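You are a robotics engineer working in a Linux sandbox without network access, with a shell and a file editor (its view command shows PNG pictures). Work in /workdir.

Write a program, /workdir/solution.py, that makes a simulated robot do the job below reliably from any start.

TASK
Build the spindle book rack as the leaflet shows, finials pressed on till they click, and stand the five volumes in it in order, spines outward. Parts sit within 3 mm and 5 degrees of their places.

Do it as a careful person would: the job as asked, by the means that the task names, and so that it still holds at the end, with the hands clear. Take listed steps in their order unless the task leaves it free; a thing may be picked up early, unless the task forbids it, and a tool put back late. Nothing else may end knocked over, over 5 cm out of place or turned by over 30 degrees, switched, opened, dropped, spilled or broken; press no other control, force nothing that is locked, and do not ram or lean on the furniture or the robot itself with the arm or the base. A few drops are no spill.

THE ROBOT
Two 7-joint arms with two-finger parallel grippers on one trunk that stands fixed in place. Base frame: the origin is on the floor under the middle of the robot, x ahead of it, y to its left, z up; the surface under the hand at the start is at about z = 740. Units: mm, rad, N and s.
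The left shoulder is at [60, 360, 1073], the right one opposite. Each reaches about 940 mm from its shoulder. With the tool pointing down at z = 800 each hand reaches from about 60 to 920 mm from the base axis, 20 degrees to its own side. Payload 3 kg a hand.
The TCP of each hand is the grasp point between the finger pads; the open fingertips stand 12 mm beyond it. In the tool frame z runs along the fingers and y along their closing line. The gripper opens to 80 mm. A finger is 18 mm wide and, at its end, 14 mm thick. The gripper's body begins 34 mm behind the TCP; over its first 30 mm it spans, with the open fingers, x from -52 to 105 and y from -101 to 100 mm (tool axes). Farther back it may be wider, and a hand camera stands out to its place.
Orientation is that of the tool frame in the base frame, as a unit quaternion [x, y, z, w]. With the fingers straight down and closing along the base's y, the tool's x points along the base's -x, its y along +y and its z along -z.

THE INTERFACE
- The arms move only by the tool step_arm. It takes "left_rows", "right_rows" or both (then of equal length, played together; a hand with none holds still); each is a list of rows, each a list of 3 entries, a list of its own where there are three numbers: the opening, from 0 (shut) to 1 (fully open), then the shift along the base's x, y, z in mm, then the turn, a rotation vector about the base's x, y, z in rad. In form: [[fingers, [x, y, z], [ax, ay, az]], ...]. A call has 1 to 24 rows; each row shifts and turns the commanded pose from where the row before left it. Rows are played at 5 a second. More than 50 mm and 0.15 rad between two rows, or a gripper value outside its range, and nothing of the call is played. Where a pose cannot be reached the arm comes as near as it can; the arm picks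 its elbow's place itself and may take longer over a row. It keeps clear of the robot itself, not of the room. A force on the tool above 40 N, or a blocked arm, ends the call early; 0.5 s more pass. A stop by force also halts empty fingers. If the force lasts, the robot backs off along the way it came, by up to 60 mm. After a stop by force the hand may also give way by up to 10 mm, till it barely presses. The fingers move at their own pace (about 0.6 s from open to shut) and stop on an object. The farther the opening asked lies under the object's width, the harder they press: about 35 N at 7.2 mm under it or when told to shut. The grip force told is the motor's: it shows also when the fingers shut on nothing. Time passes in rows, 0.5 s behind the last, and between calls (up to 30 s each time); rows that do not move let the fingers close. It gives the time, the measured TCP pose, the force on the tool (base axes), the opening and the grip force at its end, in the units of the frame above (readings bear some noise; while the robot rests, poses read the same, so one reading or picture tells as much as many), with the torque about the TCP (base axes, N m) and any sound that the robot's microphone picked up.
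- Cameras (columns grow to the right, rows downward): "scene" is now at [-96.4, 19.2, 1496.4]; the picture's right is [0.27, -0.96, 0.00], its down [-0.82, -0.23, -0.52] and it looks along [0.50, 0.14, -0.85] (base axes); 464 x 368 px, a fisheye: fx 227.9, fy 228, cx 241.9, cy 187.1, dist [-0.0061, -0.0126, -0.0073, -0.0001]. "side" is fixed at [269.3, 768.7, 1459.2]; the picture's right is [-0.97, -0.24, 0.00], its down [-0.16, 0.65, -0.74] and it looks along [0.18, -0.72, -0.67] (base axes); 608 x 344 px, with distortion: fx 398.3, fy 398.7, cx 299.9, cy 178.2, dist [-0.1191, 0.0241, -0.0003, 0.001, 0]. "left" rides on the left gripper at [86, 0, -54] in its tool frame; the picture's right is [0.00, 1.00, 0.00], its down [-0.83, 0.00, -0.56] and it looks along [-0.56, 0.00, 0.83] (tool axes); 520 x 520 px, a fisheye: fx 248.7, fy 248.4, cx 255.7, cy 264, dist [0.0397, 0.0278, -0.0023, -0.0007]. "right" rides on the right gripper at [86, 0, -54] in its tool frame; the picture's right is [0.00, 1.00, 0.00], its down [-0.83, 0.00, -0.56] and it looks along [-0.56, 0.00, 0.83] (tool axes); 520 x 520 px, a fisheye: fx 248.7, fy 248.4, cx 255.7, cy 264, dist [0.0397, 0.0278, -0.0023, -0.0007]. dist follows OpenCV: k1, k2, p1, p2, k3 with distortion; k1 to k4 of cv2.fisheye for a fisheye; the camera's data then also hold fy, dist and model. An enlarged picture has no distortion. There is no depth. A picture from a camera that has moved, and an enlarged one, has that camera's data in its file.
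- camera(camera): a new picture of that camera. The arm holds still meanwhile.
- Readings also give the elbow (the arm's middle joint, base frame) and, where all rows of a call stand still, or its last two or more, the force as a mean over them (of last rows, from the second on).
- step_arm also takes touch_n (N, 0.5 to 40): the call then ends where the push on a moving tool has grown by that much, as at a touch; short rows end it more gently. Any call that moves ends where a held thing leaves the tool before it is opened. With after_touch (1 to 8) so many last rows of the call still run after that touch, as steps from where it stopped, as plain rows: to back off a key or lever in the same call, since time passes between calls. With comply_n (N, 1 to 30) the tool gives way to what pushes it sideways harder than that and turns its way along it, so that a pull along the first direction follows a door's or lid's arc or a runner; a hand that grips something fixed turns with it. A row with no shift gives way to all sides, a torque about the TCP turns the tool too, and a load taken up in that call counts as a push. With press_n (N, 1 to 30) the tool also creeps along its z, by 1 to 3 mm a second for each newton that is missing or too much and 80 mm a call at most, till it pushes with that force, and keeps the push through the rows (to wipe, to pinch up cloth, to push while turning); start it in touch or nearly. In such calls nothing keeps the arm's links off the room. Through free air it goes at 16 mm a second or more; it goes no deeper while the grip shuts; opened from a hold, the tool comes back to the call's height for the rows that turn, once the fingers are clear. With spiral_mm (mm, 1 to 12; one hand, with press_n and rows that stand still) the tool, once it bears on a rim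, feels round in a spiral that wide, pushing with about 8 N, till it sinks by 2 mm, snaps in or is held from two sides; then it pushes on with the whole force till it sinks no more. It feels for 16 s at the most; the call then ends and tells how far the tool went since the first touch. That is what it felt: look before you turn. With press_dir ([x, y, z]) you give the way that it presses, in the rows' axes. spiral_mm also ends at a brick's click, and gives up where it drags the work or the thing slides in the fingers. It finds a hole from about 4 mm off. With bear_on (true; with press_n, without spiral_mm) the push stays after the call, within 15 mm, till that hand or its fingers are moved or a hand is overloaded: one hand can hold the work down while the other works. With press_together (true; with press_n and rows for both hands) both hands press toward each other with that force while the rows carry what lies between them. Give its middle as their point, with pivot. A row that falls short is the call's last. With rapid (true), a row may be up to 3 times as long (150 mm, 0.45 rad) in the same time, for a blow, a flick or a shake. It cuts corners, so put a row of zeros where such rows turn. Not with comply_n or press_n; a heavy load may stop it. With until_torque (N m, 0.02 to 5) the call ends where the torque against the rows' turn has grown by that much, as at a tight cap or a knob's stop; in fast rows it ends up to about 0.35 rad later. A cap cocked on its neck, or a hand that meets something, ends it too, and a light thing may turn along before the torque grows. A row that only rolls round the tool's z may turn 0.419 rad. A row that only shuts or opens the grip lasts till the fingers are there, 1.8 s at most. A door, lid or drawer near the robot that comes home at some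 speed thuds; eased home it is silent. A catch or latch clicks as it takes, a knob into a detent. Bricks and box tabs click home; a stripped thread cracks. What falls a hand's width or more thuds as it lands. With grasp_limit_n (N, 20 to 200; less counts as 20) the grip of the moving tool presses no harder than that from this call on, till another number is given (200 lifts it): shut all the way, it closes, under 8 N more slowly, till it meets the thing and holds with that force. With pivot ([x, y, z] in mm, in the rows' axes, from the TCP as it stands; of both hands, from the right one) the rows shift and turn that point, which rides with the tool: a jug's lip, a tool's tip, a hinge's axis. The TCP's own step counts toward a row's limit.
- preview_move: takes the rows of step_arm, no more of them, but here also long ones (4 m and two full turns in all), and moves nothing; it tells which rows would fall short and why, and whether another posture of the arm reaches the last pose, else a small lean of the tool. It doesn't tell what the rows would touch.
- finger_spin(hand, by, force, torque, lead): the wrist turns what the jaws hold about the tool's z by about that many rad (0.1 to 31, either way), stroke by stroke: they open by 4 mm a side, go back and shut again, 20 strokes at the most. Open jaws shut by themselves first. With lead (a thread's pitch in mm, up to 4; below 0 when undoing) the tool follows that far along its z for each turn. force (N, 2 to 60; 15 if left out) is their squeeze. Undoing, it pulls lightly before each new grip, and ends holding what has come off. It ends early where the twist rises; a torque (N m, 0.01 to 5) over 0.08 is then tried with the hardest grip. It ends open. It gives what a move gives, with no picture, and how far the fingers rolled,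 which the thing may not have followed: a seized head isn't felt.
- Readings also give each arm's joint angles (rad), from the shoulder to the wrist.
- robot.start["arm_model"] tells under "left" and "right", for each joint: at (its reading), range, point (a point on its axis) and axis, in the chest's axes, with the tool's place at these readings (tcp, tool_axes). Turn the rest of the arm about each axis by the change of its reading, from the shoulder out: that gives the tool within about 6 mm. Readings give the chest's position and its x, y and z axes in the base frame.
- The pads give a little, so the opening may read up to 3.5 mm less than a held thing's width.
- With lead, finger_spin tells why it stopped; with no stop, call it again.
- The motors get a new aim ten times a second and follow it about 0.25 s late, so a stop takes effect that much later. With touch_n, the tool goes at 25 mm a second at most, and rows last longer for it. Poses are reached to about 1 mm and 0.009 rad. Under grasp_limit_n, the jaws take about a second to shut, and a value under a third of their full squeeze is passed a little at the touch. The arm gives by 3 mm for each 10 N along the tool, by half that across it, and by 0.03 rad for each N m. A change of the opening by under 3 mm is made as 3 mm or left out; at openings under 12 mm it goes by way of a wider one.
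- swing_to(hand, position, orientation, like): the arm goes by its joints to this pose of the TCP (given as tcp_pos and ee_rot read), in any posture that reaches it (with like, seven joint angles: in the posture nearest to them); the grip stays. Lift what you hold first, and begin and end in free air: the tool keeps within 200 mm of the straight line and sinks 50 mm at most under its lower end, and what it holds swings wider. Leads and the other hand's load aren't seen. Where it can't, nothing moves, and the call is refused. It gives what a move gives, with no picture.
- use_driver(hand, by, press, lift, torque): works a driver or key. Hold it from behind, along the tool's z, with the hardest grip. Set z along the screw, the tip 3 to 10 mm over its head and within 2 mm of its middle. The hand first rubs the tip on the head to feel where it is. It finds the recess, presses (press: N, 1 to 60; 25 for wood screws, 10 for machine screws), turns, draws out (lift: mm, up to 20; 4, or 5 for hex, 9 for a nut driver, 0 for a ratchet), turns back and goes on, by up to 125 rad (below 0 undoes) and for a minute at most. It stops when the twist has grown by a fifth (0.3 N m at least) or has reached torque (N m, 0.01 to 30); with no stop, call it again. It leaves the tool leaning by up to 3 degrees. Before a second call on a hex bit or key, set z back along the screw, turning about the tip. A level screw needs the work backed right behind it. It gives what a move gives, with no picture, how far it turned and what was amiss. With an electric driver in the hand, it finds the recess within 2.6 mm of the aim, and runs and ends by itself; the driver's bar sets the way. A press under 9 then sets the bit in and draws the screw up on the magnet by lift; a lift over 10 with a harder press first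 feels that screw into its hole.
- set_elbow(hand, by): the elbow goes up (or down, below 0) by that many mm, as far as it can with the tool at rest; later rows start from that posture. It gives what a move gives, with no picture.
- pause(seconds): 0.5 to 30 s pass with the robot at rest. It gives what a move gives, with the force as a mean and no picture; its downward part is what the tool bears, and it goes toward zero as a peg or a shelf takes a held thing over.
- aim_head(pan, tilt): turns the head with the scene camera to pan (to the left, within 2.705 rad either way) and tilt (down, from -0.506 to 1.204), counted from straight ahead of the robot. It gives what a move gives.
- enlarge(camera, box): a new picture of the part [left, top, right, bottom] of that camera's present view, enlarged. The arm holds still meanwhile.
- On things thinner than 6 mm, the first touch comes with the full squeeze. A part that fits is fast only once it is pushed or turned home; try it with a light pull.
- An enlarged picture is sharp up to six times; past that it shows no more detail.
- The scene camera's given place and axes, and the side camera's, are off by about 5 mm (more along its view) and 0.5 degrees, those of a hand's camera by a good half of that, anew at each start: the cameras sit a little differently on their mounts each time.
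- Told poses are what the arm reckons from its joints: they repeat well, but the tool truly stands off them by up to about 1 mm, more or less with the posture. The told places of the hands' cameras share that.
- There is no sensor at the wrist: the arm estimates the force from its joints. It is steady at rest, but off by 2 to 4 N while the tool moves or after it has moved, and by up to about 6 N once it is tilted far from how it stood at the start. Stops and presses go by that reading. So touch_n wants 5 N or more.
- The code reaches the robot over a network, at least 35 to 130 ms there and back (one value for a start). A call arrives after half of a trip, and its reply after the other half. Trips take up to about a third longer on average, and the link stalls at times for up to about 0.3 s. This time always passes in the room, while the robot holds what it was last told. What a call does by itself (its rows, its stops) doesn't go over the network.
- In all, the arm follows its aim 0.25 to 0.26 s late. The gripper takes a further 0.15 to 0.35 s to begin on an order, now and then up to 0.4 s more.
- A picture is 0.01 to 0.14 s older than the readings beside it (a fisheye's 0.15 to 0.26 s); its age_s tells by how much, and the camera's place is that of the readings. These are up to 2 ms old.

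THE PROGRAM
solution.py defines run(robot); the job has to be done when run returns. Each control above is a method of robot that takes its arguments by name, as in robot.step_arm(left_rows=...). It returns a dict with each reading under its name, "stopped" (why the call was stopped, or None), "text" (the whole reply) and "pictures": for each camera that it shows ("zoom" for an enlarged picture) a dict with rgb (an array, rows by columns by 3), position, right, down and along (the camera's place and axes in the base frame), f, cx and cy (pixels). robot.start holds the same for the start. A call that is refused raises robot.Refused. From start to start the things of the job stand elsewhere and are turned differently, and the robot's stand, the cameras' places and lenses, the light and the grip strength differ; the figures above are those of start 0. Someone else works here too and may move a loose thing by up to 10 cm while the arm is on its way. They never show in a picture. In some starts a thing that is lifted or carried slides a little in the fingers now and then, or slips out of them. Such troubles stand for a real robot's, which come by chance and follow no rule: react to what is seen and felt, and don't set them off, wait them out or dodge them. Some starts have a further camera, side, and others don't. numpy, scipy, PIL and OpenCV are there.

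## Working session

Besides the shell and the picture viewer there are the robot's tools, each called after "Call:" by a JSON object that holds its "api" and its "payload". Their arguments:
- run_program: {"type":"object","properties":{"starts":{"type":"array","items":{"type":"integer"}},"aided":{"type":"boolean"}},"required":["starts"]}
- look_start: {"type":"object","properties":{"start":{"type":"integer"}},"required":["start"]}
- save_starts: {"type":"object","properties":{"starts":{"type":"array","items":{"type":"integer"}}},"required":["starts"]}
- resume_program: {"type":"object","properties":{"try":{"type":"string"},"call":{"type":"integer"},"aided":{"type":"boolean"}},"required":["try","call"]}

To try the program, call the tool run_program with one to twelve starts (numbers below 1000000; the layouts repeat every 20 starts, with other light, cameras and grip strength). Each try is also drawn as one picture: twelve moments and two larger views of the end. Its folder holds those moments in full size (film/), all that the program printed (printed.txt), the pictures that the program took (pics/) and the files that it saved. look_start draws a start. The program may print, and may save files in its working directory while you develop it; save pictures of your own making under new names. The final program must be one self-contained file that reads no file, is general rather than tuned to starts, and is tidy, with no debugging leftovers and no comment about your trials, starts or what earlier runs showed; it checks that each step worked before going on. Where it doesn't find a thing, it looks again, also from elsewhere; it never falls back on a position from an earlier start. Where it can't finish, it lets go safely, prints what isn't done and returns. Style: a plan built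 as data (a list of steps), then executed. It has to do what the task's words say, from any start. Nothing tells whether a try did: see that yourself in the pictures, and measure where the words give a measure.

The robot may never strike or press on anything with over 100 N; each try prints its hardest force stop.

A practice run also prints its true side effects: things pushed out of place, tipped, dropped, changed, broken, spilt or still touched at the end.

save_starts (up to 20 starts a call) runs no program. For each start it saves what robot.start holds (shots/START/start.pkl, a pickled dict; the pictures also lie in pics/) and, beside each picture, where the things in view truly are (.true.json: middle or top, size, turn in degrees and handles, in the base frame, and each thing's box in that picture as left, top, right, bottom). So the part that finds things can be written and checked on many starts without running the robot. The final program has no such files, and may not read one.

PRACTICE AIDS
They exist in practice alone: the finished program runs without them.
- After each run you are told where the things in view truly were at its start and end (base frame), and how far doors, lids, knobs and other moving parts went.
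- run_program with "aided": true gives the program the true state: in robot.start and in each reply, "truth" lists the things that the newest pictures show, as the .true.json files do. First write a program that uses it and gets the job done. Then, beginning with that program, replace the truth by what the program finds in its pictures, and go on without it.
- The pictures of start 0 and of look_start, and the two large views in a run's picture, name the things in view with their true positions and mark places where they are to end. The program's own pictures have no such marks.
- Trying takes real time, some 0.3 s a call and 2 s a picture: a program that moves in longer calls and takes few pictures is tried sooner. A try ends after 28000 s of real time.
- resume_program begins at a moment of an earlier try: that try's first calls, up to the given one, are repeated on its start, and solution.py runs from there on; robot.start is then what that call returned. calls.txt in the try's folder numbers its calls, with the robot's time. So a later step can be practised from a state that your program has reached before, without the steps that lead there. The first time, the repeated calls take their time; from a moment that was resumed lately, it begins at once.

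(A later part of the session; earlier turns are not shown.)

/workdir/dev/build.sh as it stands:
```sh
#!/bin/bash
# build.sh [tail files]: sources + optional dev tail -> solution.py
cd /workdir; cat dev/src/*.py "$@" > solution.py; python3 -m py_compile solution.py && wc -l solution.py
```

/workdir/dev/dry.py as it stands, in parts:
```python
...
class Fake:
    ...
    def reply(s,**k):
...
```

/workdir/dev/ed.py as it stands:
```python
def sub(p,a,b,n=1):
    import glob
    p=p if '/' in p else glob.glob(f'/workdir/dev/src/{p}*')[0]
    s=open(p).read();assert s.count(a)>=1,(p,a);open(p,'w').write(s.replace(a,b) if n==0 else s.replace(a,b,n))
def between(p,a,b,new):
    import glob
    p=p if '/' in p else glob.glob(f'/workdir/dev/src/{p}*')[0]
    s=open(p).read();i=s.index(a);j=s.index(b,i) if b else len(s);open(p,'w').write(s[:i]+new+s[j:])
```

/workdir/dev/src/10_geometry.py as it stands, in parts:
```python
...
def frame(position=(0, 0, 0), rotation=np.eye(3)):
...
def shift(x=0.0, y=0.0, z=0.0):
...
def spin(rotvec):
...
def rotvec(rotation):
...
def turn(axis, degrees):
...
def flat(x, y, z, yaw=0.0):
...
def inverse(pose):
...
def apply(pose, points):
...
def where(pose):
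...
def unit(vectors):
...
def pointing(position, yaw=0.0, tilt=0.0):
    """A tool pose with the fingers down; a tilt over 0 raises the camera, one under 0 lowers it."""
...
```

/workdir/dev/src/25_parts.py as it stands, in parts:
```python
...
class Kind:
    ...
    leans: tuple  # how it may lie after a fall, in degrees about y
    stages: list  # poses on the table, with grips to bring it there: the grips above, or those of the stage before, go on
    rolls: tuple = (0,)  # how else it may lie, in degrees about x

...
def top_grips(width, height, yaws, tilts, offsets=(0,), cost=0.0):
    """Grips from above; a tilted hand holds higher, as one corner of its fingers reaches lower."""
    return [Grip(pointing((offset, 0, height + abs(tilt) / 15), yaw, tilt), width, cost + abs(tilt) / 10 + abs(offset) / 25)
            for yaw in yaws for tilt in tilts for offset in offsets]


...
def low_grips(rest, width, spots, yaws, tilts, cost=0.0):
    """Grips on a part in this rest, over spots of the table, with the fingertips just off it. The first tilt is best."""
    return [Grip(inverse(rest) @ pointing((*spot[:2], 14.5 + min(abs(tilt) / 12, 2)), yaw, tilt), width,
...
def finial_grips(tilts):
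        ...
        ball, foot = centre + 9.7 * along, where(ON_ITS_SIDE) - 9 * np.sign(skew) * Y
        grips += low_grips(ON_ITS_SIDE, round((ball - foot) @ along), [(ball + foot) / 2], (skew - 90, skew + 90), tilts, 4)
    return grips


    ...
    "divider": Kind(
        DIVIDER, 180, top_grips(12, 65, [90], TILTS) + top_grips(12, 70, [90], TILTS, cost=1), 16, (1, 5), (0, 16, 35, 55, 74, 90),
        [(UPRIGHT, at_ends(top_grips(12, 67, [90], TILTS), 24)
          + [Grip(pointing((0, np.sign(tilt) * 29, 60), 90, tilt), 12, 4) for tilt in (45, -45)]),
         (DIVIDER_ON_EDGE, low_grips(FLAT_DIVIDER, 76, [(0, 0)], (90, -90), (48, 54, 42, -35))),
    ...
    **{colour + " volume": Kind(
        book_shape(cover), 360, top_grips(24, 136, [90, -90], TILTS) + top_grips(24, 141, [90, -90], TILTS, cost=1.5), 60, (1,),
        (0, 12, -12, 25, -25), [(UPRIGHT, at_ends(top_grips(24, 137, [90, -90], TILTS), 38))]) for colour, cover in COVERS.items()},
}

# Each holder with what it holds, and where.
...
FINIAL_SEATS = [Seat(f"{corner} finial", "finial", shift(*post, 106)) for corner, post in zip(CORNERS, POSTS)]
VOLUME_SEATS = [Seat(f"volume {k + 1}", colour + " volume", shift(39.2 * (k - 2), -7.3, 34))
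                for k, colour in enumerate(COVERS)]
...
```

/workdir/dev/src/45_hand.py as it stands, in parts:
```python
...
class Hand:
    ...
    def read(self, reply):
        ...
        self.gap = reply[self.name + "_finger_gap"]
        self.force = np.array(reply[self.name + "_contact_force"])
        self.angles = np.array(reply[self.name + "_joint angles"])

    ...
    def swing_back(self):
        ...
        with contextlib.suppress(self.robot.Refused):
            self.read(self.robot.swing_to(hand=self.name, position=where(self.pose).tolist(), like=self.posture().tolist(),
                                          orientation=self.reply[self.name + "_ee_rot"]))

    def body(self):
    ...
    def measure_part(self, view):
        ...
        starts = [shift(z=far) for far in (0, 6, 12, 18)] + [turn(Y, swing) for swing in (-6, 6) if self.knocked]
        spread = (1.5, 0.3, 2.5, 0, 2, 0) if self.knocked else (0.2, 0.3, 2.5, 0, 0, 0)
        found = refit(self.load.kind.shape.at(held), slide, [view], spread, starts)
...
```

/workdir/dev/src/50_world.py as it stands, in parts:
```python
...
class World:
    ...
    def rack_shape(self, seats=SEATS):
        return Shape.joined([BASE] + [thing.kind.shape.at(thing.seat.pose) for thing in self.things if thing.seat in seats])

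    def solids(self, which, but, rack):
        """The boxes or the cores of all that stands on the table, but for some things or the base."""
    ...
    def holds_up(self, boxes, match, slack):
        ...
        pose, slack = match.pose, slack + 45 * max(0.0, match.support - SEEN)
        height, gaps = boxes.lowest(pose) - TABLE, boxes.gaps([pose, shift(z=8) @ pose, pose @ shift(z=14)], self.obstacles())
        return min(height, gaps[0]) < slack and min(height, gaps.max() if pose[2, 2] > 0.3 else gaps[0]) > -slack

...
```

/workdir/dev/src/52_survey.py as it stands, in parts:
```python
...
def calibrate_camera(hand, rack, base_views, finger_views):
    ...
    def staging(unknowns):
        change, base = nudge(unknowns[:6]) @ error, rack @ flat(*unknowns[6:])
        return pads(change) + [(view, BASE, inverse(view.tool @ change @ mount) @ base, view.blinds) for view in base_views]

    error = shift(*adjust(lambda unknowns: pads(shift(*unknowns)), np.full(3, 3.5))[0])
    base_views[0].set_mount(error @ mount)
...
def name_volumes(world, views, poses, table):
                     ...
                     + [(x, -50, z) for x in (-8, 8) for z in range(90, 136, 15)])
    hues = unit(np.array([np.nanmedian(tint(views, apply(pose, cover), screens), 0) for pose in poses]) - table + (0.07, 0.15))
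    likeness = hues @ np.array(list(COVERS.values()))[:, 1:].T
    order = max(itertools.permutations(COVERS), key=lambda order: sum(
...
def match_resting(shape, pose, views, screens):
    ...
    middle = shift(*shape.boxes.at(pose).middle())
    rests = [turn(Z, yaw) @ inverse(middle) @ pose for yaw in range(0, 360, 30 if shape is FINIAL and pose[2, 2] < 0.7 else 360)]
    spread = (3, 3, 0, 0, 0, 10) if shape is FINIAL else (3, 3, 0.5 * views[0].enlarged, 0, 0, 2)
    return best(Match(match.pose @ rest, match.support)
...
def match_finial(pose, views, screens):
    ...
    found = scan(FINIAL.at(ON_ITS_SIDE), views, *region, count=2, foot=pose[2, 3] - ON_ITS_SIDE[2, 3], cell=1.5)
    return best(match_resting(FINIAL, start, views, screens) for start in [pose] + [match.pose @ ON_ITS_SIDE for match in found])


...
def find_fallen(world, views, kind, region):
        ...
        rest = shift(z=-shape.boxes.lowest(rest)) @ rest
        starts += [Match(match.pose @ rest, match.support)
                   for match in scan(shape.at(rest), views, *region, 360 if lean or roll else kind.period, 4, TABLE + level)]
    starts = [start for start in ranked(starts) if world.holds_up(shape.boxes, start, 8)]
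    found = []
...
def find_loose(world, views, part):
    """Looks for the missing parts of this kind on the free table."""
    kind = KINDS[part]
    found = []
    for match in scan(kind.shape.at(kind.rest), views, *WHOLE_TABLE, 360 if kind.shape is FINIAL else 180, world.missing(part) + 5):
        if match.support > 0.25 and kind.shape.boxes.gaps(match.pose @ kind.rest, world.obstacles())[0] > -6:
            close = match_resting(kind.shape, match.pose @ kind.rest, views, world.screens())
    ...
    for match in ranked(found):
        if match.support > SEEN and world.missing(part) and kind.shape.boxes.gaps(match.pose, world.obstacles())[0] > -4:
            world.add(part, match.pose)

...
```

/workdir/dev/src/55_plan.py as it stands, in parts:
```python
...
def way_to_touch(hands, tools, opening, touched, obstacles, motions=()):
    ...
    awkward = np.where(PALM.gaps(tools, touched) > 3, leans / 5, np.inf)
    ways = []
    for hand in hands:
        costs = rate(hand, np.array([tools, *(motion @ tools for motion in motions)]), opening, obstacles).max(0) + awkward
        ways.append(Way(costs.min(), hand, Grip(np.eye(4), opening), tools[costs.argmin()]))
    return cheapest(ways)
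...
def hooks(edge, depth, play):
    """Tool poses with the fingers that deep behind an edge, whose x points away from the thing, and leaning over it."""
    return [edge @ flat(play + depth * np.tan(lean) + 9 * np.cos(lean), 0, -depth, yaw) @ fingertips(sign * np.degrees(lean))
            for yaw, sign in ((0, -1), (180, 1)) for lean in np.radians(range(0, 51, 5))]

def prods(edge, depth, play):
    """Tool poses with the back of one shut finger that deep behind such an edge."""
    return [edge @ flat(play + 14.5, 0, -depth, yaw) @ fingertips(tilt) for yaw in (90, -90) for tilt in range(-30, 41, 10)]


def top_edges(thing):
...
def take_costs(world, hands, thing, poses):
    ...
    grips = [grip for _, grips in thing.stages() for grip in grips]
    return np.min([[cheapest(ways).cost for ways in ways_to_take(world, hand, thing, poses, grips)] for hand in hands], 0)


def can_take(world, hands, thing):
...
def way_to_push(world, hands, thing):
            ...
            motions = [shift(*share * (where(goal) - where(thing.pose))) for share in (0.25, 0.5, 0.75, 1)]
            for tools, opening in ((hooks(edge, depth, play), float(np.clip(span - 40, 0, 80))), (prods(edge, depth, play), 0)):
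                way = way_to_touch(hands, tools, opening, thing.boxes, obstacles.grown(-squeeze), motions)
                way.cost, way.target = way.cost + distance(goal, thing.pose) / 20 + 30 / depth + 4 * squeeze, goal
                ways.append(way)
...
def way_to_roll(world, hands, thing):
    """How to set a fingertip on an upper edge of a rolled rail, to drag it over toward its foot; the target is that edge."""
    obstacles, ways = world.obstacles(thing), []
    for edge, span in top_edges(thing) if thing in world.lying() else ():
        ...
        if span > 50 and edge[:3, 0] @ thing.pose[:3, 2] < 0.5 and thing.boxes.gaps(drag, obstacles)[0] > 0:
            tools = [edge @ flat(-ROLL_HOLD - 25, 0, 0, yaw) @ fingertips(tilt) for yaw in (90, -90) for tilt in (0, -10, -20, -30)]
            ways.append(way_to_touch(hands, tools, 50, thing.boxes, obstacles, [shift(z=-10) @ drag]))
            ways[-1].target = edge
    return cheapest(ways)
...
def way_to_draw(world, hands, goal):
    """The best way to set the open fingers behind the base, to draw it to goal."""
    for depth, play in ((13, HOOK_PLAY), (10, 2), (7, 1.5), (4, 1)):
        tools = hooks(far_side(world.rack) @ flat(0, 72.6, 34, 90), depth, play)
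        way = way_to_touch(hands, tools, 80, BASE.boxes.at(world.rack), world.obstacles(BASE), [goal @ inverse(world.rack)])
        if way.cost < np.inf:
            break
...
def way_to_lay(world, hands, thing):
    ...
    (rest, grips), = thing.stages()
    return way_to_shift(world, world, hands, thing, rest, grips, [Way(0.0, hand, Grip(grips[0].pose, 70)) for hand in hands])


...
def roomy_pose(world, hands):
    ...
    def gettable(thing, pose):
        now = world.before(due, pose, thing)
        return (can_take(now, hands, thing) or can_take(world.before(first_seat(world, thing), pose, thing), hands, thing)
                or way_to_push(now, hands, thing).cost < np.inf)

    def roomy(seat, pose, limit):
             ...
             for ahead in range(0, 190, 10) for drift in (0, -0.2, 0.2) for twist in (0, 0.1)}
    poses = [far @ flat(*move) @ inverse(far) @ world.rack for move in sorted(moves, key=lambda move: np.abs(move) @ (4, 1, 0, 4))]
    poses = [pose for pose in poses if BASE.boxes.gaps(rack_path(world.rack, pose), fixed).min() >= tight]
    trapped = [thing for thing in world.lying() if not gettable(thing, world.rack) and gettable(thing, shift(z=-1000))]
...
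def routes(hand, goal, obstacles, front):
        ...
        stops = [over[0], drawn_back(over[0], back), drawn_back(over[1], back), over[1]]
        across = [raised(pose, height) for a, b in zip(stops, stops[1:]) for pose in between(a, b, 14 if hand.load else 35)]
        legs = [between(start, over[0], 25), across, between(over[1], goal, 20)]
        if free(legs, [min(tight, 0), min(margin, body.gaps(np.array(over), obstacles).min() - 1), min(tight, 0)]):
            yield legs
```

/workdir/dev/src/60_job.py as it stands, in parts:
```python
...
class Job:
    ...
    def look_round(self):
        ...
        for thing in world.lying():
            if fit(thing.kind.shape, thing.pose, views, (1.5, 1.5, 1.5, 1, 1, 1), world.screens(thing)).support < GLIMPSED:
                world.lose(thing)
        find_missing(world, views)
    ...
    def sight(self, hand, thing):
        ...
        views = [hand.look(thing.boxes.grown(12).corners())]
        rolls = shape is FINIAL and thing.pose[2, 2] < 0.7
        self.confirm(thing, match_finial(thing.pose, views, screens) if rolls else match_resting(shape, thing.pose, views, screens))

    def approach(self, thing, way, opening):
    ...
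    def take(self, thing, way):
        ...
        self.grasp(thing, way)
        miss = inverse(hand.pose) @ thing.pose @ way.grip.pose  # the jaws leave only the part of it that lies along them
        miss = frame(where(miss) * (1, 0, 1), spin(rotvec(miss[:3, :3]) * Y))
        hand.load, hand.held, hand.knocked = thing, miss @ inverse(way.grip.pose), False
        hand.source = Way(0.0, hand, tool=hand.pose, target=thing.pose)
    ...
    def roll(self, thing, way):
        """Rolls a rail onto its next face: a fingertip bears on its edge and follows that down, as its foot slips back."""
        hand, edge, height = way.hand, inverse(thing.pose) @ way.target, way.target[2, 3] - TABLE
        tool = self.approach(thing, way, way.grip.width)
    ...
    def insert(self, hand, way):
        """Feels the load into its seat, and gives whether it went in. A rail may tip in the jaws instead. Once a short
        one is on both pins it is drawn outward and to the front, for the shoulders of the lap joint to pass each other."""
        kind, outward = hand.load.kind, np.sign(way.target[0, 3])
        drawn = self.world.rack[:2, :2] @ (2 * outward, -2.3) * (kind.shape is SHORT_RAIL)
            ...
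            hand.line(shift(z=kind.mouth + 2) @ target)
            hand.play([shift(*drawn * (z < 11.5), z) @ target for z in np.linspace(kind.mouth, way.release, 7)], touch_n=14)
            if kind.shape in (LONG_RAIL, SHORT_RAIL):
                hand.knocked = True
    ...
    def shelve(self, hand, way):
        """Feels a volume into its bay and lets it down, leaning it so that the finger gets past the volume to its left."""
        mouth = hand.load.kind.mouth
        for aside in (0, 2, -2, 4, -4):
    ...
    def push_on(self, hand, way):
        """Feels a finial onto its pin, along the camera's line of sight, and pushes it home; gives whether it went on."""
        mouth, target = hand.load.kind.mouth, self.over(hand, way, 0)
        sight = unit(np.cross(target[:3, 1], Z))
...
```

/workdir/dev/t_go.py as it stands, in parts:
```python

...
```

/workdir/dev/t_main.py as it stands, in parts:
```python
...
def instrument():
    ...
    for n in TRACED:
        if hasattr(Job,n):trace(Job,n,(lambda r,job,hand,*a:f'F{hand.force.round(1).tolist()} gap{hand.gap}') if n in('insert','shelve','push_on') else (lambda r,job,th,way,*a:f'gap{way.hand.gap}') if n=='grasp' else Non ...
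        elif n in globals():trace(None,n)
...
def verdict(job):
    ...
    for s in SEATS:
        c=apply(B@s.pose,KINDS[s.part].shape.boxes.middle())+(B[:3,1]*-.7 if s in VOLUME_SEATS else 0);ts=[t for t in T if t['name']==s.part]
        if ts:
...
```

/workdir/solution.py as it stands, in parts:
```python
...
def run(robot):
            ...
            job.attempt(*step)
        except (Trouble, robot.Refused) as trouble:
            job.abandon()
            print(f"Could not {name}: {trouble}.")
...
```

```bash
cd /workdir && cp -r dev/src tmp/src_bak8 && dev/py - <<'E'
from ed import *
sub('25','''    stages: list  # poses on the table, with grips to bring it there: the grips above, or those of the stage before, go on
''','''    stages: list  # poses on the table, each with the grips that bring it there; each leads on to the one before it
''')
sub('25','''    return [Grip(pointing((offset, 0, height + abs(tilt) / 15), yaw, tilt), width, cost + abs(tilt) / 10 + abs(offset) / 25)
''','''    return [Grip(pointing((offset, 0, height + abs(tilt) / 15), yaw, tilt), width,
                 cost + abs(tilt) / 10 + abs(offset) / 25)
''')
sub('25','''Grips on a part in this rest, over spots of the table, with the fingertips just off it. The first tilt is best.''',
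 '''Grips on a part in this rest, at spots of the table, the fingertips just off it. The first tilt is best.''')
sub('25','''        grips += low_grips(ON_ITS_SIDE, round((ball - foot) @ along), [(ball + foot) / 2], (skew - 90, skew + 90), tilts, 4)
''','''        grips += low_grips(ON_ITS_SIDE, round((ball - foot) @ along), [(ball + foot) / 2], (skew - 90, skew + 90),
                           tilts, 4)
''')
sub('25','''        DIVIDER, 180, top_grips(12, 65, [90], TILTS) + top_grips(12, 70, [90], TILTS, cost=1), 16, (1, 5), (0, 16, 35, 55, 74, 90),
''','''        DIVIDER, 180, top_grips(12, 65, [90], TILTS) + top_grips(12, 70, [90], TILTS, cost=1), 16, (1, 5),
        (0, 16, 35, 55, 74, 90),
''')
sub('25','''        book_shape(cover), 360, top_grips(24, 136, [90, -90], TILTS) + top_grips(24, 141, [90, -90], TILTS, cost=1.5), 60, (1,),
        (0, 12, -12, 25, -25), [(UPRIGHT, at_ends(top_grips(24, 137, [90, -90], TILTS), 38))]) for colour, cover in COVERS.items()},
''','''        book_shape(cover), 360, top_grips(24, 136, [90, -90], TILTS) + top_grips(24, 141, [90, -90], TILTS, cost=1.5),
        60, (1,), (0, 12, -12, 25, -25), [(UPRIGHT, at_ends(top_grips(24, 137, [90, -90], TILTS), 38))])
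       for colour, cover in COVERS.items()},
''')
sub('45','''            self.read(self.robot.swing_to(hand=self.name, position=where(self.pose).tolist(), like=self.posture().tolist(),
                                          orientation=self.reply[self.name + "_ee_rot"]))
''','''            self.read(self.robot.swing_to(hand=self.name, position=where(self.pose).tolist(),
                                          like=self.posture().tolist(), orientation=self.reply[self.name + "_ee_rot"]))
''')
sub('50','''        return Shape.joined([BASE] + [thing.kind.shape.at(thing.seat.pose) for thing in self.things if thing.seat in seats])
''','''        return Shape.joined([BASE] + [thing.kind.shape.at(thing.seat.pose)
                                      for thing in self.things if thing.seat in seats])
''')
sub('50','''        height, gaps = boxes.lowest(pose) - TABLE, boxes.gaps([pose, shift(z=8) @ pose, pose @ shift(z=14)], self.obstacles())
''','''        height = boxes.lowest(pose) - TABLE
        gaps = boxes.gaps([pose, shift(z=8) @ pose, pose @ shift(z=14)], self.obstacles())
''')
sub('52','''        return pads(change) + [(view, BASE, inverse(view.tool @ change @ mount) @ base, view.blinds) for view in base_views]
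''','''        return pads(change) + [(view, BASE, inverse(view.tool @ change @ mount) @ base, view.blinds)
                               for view in base_views]
''')
sub('52','''    hues = unit(np.array([np.nanmedian(tint(views, apply(pose, cover), screens), 0) for pose in poses]) - table + (0.07, 0.15))
    likeness = hues @''','''    tints = np.array([np.nanmedian(tint(views, apply(pose, cover), screens), 0) for pose in poses])
    likeness = unit(tints - table + (0.07, 0.15)) @''')
sub('52','''    rests = [turn(Z, yaw) @ inverse(middle) @ pose for yaw in range(0, 360, 30 if shape is FINIAL and pose[2, 2] < 0.7 else 360)]
''','''    yaws = range(0, 360, 30) if shape is FINIAL and pose[2, 2] < 0.7 else [0]
    rests = [turn(Z, yaw) @ inverse(middle) @ pose for yaw in yaws]
''')
sub('52','''    return best(match_resting(FINIAL, start, views, screens) for start in [pose] + [match.pose @ ON_ITS_SIDE for match in found])
''','''    starts = [pose] + [match.pose @ ON_ITS_SIDE for match in found]
    return best(match_resting(FINIAL, start, views, screens) for start in starts)
''')
sub('52','''        starts += [Match(match.pose @ rest, match.support)
                   for match in scan(shape.at(rest), views, *region, 360 if lean or roll else kind.period, 4, TABLE + level)]
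''','''        period = 360 if lean or roll else kind.period
        starts += [Match(match.pose @ rest, match.support)
                   for match in scan(shape.at(rest), views, *region, period, 4, TABLE + level)]
''')
sub('52','''    kind = KINDS[part]
    found = []
    for match in scan(kind.shape.at(kind.rest), views, *WHOLE_TABLE, 360 if kind.shape is FINIAL else 180, world.missing(part) + 5):
''','''    kind, found = KINDS[part], []
    period = 360 if kind.shape is FINIAL else 180
    for match in scan(kind.shape.at(kind.rest), views, *WHOLE_TABLE, period, world.missing(part) + 5):
''')
sub('52','''        if match.support > SEEN and world.missing(part) and kind.shape.boxes.gaps(match.pose, world.obstacles())[0] > -4:
''','''        free = kind.shape.boxes.gaps(match.pose, world.obstacles())[0] > -4
        if free and match.support > SEEN and world.missing(part):
''')
sub('55','''        ways.append(Way(costs.min(), hand, Grip(np.eye(4), opening), tools[costs.argmin()]))''','''        ways.append(Way(costs.min(), hand, Grip(np.eye(4), opening), tools[costs.argmin()]))''')
sub('55','''        costs = rate(hand, np.array([tools, *(motion @ tools for motion in motions)]), opening, obstacles).max(0) + awkward
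''','''        costs = rate(hand, paths, opening, obstacles).max(0) + awkward
''')
sub('55','''    ways = []
    for hand in hands:
        costs = rate(hand, paths''','''    paths, ways = np.array([tools, *(motion @ tools for motion in motions)]), []
    for hand in hands:
        costs = rate(hand, paths''')
sub('55','''    """Tool poses with the fingers that deep behind an edge, whose x points away from the thing, and leaning over it."""
    return [edge @ flat(play + depth * np.tan(lean) + 9 * np.cos(lean), 0, -depth, yaw) @ fingertips(sign * np.degrees(lean))
''','''    """Tool poses with the fingers that deep behind an edge, whose x points away from the thing, leaning over it."""
    return [edge @ flat(play + depth * np.tan(lean) + 9 * np.cos(lean), 0, -depth, yaw)
            @ fingertips(sign * np.degrees(lean))
''')
sub('55','''    return [edge @ flat(play + 14.5, 0, -depth, yaw) @ fingertips(tilt) for yaw in (90, -90) for tilt in range(-30, 41, 10)]
''','''    return [edge @ flat(play + 14.5, 0, -depth, yaw) @ fingertips(tilt)
            for yaw in (90, -90) for tilt in range(-30, 41, 10)]
''')
sub('55','''    return np.min([[cheapest(ways).cost for ways in ways_to_take(world, hand, thing, poses, grips)] for hand in hands], 0)
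''','''    return np.min([[cheapest(ways).cost for ways in ways_to_take(world, hand, thing, poses, grips)]
                   for hand in hands], 0)
''')
sub('55','''            for tools, opening in ((hooks(edge, depth, play), float(np.clip(span - 40, 0, 80))), (prods(edge, depth, play), 0)):
                way = way_to_touch(hands, tools, opening, thing.boxes, obstacles.grown(-squeeze), motions)
''','''            for touches, opening in ((hooks, float(np.clip(span - 40, 0, 80))), (prods, 0)):
                tools = touches(edge, depth, play)
                way = way_to_touch(hands, tools, opening, thing.boxes, obstacles.grown(-squeeze), motions)
''')
sub('55','''    """How to set a fingertip on an upper edge of a rolled rail, to drag it over toward its foot; the target is that edge."""
''','''    """How to set a fingertip on an upper edge of a rolled rail (the target), to drag it over toward its foot."""
''')
sub('55','''            tools = [edge @ flat(-ROLL_HOLD - 25, 0, 0, yaw) @ fingertips(tilt) for yaw in (90, -90) for tilt in (0, -10, -20, -30)]
''','''            tools = [edge @ flat(-ROLL_HOLD - 25, 0, 0, yaw) @ fingertips(tilt)
                     for yaw in (90, -90) for tilt in (0, -10, -20, -30)]
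''')
sub('55','''    for depth, play in ((13, HOOK_PLAY), (10, 2), (7, 1.5), (4, 1)):
        tools = hooks(far_side(world.rack) @ flat(0, 72.6, 34, 90), depth, play)
        way = way_to_touch(hands, tools, 80, BASE.boxes.at(world.rack), world.obstacles(BASE), [goal @ inverse(world.rack)])
''','''    motion = goal @ inverse(world.rack)
    for depth, play in ((13, HOOK_PLAY), (10, 2), (7, 1.5), (4, 1)):
        tools = hooks(far_side(world.rack) @ flat(0, 72.6, 34, 90), depth, play)
        way = way_to_touch(hands, tools, 80, BASE.boxes.at(world.rack), world.obstacles(BASE), [motion])
''')
sub('55','''    return way_to_shift(world, world, hands, thing, rest, grips, [Way(0.0, hand, Grip(grips[0].pose, 70)) for hand in hands])
''','''    sequels = [Way(0.0, hand, Grip(grips[0].pose, 70)) for hand in hands]
    return way_to_shift(world, world, hands, thing, rest, grips, sequels)
''')
sub('55','''        now = world.before(due, pose, thing)
        return (can_take(now, hands, thing) or can_take(world.before(first_seat(world, thing), pose, thing), hands, thing)
                or way_to_push(now, hands, thing).cost < np.inf)
''','''        now, then = (world.before(seat, pose, thing) for seat in (due, first_seat(world, thing)))
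        return can_take(now, hands, thing) or can_take(then, hands, thing) or way_to_push(now, hands, thing).cost < np.inf
''')
sub('55','''        return can_take(now, hands, thing) or can_take(then, hands, thing) or way_to_push(now, hands, thing).cost < np.inf
''','''        return (can_take(now, hands, thing) or can_take(then, hands, thing)
                or way_to_push(now, hands, thing).cost < np.inf)
''')
sub('55','''    poses = [far @ flat(*move) @ inverse(far) @ world.rack for move in sorted(moves, key=lambda move: np.abs(move) @ (4, 1, 0, 4))]
''','''    moves = sorted(moves, key=lambda move: np.abs(move) @ (4, 1, 0, 4))
    poses = [far @ flat(*move) @ inverse(far) @ world.rack for move in moves]
''')
sub('55','''        across = [raised(pose, height) for a, b in zip(stops, stops[1:]) for pose in between(a, b, 14 if hand.load else 35)]
''','''        across = [raised(pose, height) for a, b in zip(stops, stops[1:])
                  for pose in between(a, b, 14 if hand.load else 35)]
''')
sub('60','''            if fit(thing.kind.shape, thing.pose, views, (1.5, 1.5, 1.5, 1, 1, 1), world.screens(thing)).support < GLIMPSED:
''','''            found = fit(thing.kind.shape, thing.pose, views, (1.5, 1.5, 1.5, 1, 1, 1), world.screens(thing))
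            if found.support < GLIMPSED:
''')
sub('60','''        rolls = shape is FINIAL and thing.pose[2, 2] < 0.7
        self.confirm(thing, match_finial(thing.pose, views, screens) if rolls else match_resting(shape, thing.pose, views, screens))
''','''        if shape is FINIAL and thing.pose[2, 2] < 0.7:
            self.confirm(thing, match_finial(thing.pose, views, screens))
        else:
            self.confirm(thing, match_resting(shape, thing.pose, views, screens))
''')
sub('60','''        miss = inverse(hand.pose) @ thing.pose @ way.grip.pose  # the jaws leave only the part of it that lies along them
        miss = frame(where(miss) * (1, 0, 1), spin(rotvec(miss[:3, :3]) * Y))
''','''        miss = inverse(hand.pose) @ thing.pose @ way.grip.pose
        miss = frame(where(miss) * (1, 0, 1), spin(rotvec(miss[:3, :3]) * Y))  # the jaws square the rest
''')
sub('60','''        """Rolls a rail onto its next face: a fingertip bears on its edge and follows that down, as its foot slips back."""
''','''        """Rolls a rail onto its next face: a fingertip bears on its edge and follows it down as the foot slips back."""
''')
sub('60','''        """Feels the load into its seat, and gives whether it went in. A rail may tip in the jaws instead. Once a short
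        one is on both pins it is drawn outward and to the front, for the shoulders of the lap joint to pass each other."""
''','''        """Feels the load into its seat, and gives whether it went in. A rail may tip in the jaws instead. Once a short
        one is on both pins it is drawn outward and to the front, for the lap joint's shoulders to pass each other."""
''')
sub('60','''            hand.play([shift(*drawn * (z < 11.5), z) @ target for z in np.linspace(kind.mouth, way.release, 7)], touch_n=14)
''','''            heights = np.linspace(kind.mouth, way.release, 7)
            hand.play([shift(*drawn * (z < 11.5), z) @ target for z in heights], touch_n=14)
''')
sub('60','''        """Feels a volume into its bay and lets it down, leaning it so that the finger gets past the volume to its left."""
''','''        """Feels a volume into its bay and lets it down, leaning it for the finger to get past the one to its left."""
''')
sub('60','''        """Feels a finial onto its pin, along the camera's line of sight, and pushes it home; gives whether it went on."""
''','''        """Feels a finial onto its pin along the camera's line of sight, pushes it home and gives whether it went on."""
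''')
# function
sub('45','''(0.2, 0.3, 2.5, 0, 0, 0)''','''(0, 0.3, 2.5, 0, 0, 0)''')
sub('25','''shift(39.2 * (k - 2), -7.3, 34)''','''shift(39.2 * (k - 2), -7.6, 34)''')
E
sed -i 's/B\[:3,1\]\*-.7/B[:3,1]*-.4/' dev/t_main.py
awk 'length>120{print FILENAME":"FNR": "length}' dev/src/*.py; diff -r tmp/src_bak8 dev/src | grep -c '^>'; head -c 0 /dev/null; sed -n 1,12p dev/src/10_geometry.py; cat dev/dry.py | head -30
```

```text
72
import contextlib
import copy
import itertools
from dataclasses import dataclass

import cv2
import numpy as np
from scipy import fft
from scipy.spatial import KDTree
from scipy.spatial.transform import Rotation

# ---------------------------------------------------------------- geometry
# dry run of the planner: python3 dry.py SPEC... (layout number, or 'gN' generated, or a run tag)
import time,traceback
from w import *
from sv import ps
from r import rec,mkworld,wmap
class Fake:
    class Refused(Exception):pass
    def __init__(s,start):
        s.start=start;s.P={};s.gap={'left':80.,'right':80.};s.job=None;s.notes=[];s.rows=0
    def reply(s,**k):
        r=dict(stopped=None,text='',**k)
        for n,P in s.P.items(): r.update({n+'_tcp_pos':where(P),n+'_ee_rot':Rotation.from_matrix(P[:3,:3]).as_quat(),n+'_finger_gap':s.gap[n],n+'_contact_force':[0,0,0],n+'_joint angles':np.zeros(7)})
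        return r
    def preview_move(s,**k): return dict(text='')
    def pause(s,**k): return s.reply()
    def step_arm(s,left_rows=None,right_rows=None,**o):
        n='left' if left_rows else 'right';rows=left_rows or right_rows;h=s.job.hands[n=='left'];W=s.job.world;Ps=[]
        for f,d,r in rows:
            if length(np.array(d))>50 or length(np.array(r))>.15: raise s.Refused('row too long')
            P=s.P[n];s.P[n]=frame(where(P)+d,spin(r)@P[:3,:3]);Ps.append(s.P[n]);s.rows+=1
        if f==0 and s.gap[n]!=0 and not h.load:
            near=[t for t in W.things if t.kind.shape.boxes.at(t.pose).distances(where(s.P[n])).min()<6];s.gap[n]=h.width if near else 0
        elif f>0: s.gap[n]=f*80
        if o.get('touch_n')==28:s.P[n]=shift(z=11)@s.P[n]
        if o.get('touch_n') in(12,32) and s.gap[n]==0:s.P[n]=shift(z=14)@s.P[n]
        Ps=np.array(Ps);who=[x.name for x in traceback.extract_stack() if x.name in('push_on','press','draw_rack','shelve','push')]
        sp=h.kinematics.solve(Ps)[1].min()
        if sp<0: s.notes.append(f'REACH {n} {ps(Ps[-1])} {who}')
        if not who and not o.get('touch_n',99)<9:
            near=[t for t in W.things if t is h.load or t.kind.shape.boxes.at(t.pose).distances(Ps[:,:3,3]).min()<(20 if t.part=='finial' and not t.seat else 8) or t.seat in VOLUME_SEATS and Ps[:,2,3].min()>910]
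```

View /workdir/runs/061_start335/film.png

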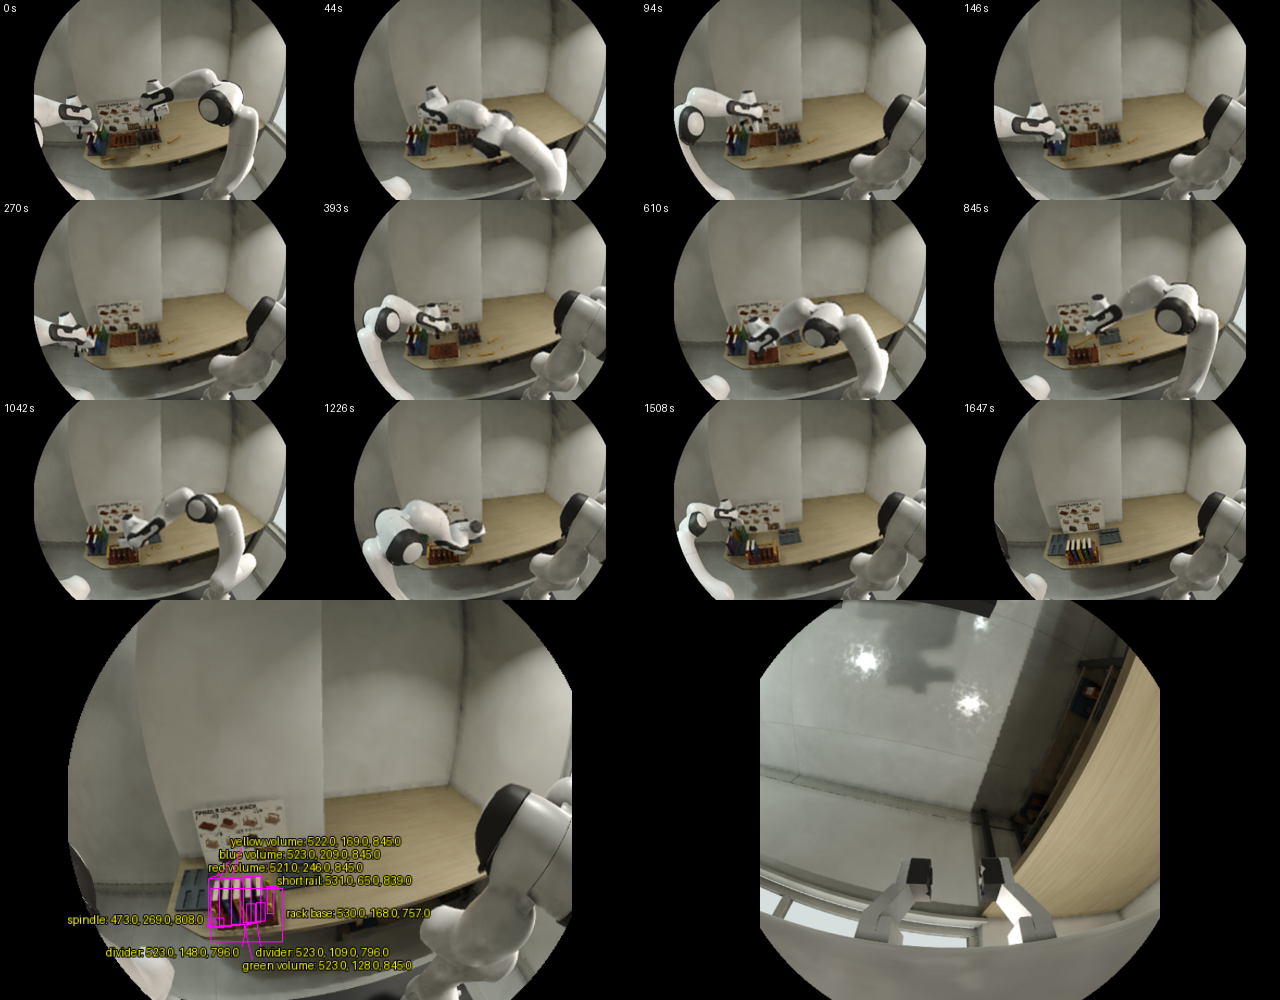

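```bash
cd /workdir && grep -c draw_rack runs/061*/log.txt | tr '\n' ' '; for d in runs/061*; do grep -m1 -h "draw_rack" $d/log.txt; grep -m1 CAL $d/log.txt | cut -c1-10; done; python3 - <<'E'
import pickle,glob,numpy as np
for f in sorted(glob.glob('/workdir/runs/061*/rec.pkl')):
    import sys;sys.path.insert(0,'/workdir')
    try:
        d=pickle.load(open(f,'rb'));a=d['states'][0][1]['rack'];b=d['states'][-1][1]['rack'];print(f[-12:-8],a[:2,3].round(),b[:2,3].round(),np.hypot(*(a-b)[:2,3]).round())
    except Exception as e:print(e)
E
```

```text
runs/061_start328/log.txt:1 runs/061_start329/log.txt:0 runs/061_start330/log.txt:0 runs/061_start331/log.txt:2 runs/061_start332/log.txt:0 runs/061_start333/log.txt:1 runs/061_start334/log.txt:1 runs/061_start335/log.txt:2 runs/061_start336/log.txt:1 runs/061_start337/log.txt:1 runs/061_start338/log.txt:1 runs/061_start339/log.txt:1  #227 draw_rack (689.5,35.8,740.0|-93.1)
CAL right 
CAL right 
CAL right 
 #167 draw_rack (736.4,14.7,740.0|-94.9)
CAL right 
CAL right 
 #194 draw_rack (547.2,109.9,740.0|-90.1)
CAL right 
 #140 draw_rack (552.6,83.5,740.0|-95.5)
CAL right 
 #193 draw_rack (529.6,169.3,740.0|-89.8)
CAL right 
 #161 draw_rack (694.6,-32.8,740.0|-88.7)
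CAL right 
 #163 draw_rack (648.3,63.7,740.0|-89.8)
CAL right 
 #152 draw_rack (648.3,18.7,740.0|-92.7)
CAL right 
 #179 draw_rack (496.3,35.1,740.0|-90.7)
CAL right 
t328 [719.  34.] [691.  36.] 28.0
t329 [543. 124.] [544. 124.] 1.0
t330 [675.  59.] [675.  58.] 1.0
t331 [766.  12.] [735.  16.] 32.0
t332 [654.  65.] [655.  64.] 1.0
t333 [577. 110.] [550. 110.] 28.0
t334 [573.  82.] [554.  83.] 19.0
t335 [710. 170.] [531. 167.] 179.0
t336 [715. -32.] [694. -33.] 20.0
t337 [678.  64.] [627.  57.] 52.0
t338 [658.  18.] [646.  19.] 12.0
t339 [506.  35.] [494.  35.] 12.0
```

```bash
cd /workdir && dev/py - <<'E'
from ed import *
sub('70','''        except (Trouble, robot.Refused) as trouble:
''','''        except Exception as trouble:  # whatever it was, the hands let go safely
''')
E
cat > tmp/names.py <<'E'
import ast,builtins,sys,symtable
src=open('/workdir/solution.py').read();t=symtable.symtable(src,'s','exec');G={s.get_name() for s in t.get_symbols() if s.is_assigned() or s.is_imported() or s.is_namespace()}
used=set()
def walk(x):
    for s in x.get_symbols():
        if s.is_global() or x is t:
            if s.is_referenced():
                used.add(s.get_name())
                if s.get_name() not in G and not hasattr(builtins,s.get_name()):print('undefined',s.get_name(),x.get_name())
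        elif x.get_type()=='function' and s.is_local() and not s.is_referenced() and not s.is_parameter() and s.get_name()!='_' and not any(s.get_name() in c.get_identifiers() for c in x.get_children()):print('unused local',s.get_name(),x.get_name())
    for c in x.get_children():walk(c)
walk(t);print('unused globals',G-used)
tree=ast.parse(src);attrs={n.attr for n in ast.walk(tree) if isinstance(n,ast.Attribute) and isinstance(n.ctx,ast.Load)}
for c in ast.walk(tree):
    if isinstance(c,ast.ClassDef):
        for f in c.body:
            if isinstance(f,ast.FunctionDef) and f.name not in attrs and not f.name.startswith('__'):print('unused method',c.name,f.name)
print('unused attrs',{n.attr for n in ast.walk(tree) if isinstance(n,ast.Attribute) and isinstance(n.ctx,ast.Store)}-attrs)
E
dev/build.sh && python3 tmp/names.py && python3 -c "import solution" && dev/build.sh dev/dbg.py dev/t_main.py dev/t_go.py; df -h /workdir | tail -1
```

```text
2365 solution.py
unused local before prism
unused local after prism
unused local radii lathed
unused local middle guises
unused local line edge_steps
unused local along edge_steps
unused local k gather
unused local k genexpr
unused local change staging
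unused local elbow link_gaps
unused local base staging
unused local screens name_volumes
unused local cover name_volumes
unused local points seam
unused local x seam
unused local tools ways_to_take
unused local costs ways_to_take
unused local place ways_to_take
unused local top way_to_press
unused local grips take_costs
unused local yaws way_to_shift
unused local some way_to_shift
unused local onward way_to_shift
unused local tight roomy_pose
unused local far roomy_pose
unused local x tour
unused local y tour
unused local drawn insert
unused globals {'pad_shape', 'run'}
unused attrs {'force'}
2550 solution.py
/dev/vda        252G   12G   71G  14% /
```

```bash
cd /workdir && dev/py - <<'E'
from ed import *
sub('45','''        self.force = np.array(reply[self.name + "_contact_force"])
''','')
sub('/workdir/dev/t_main.py','''F{hand.force.round(1).tolist()}''','''F{hand.reply[hand.name+"_contact_force"]}''')
E
grep -n "\.force" dev/*.py dev/src/*.py | cut -c1-120; dev/build.sh dev/dbg.py dev/t_main.py dev/t_go.py && cd tmp && python3 -c "
import sys;sys.path.insert(0,'/workdir');import solution;print('ok')"
```

```text
2549 solution.py
ok
```

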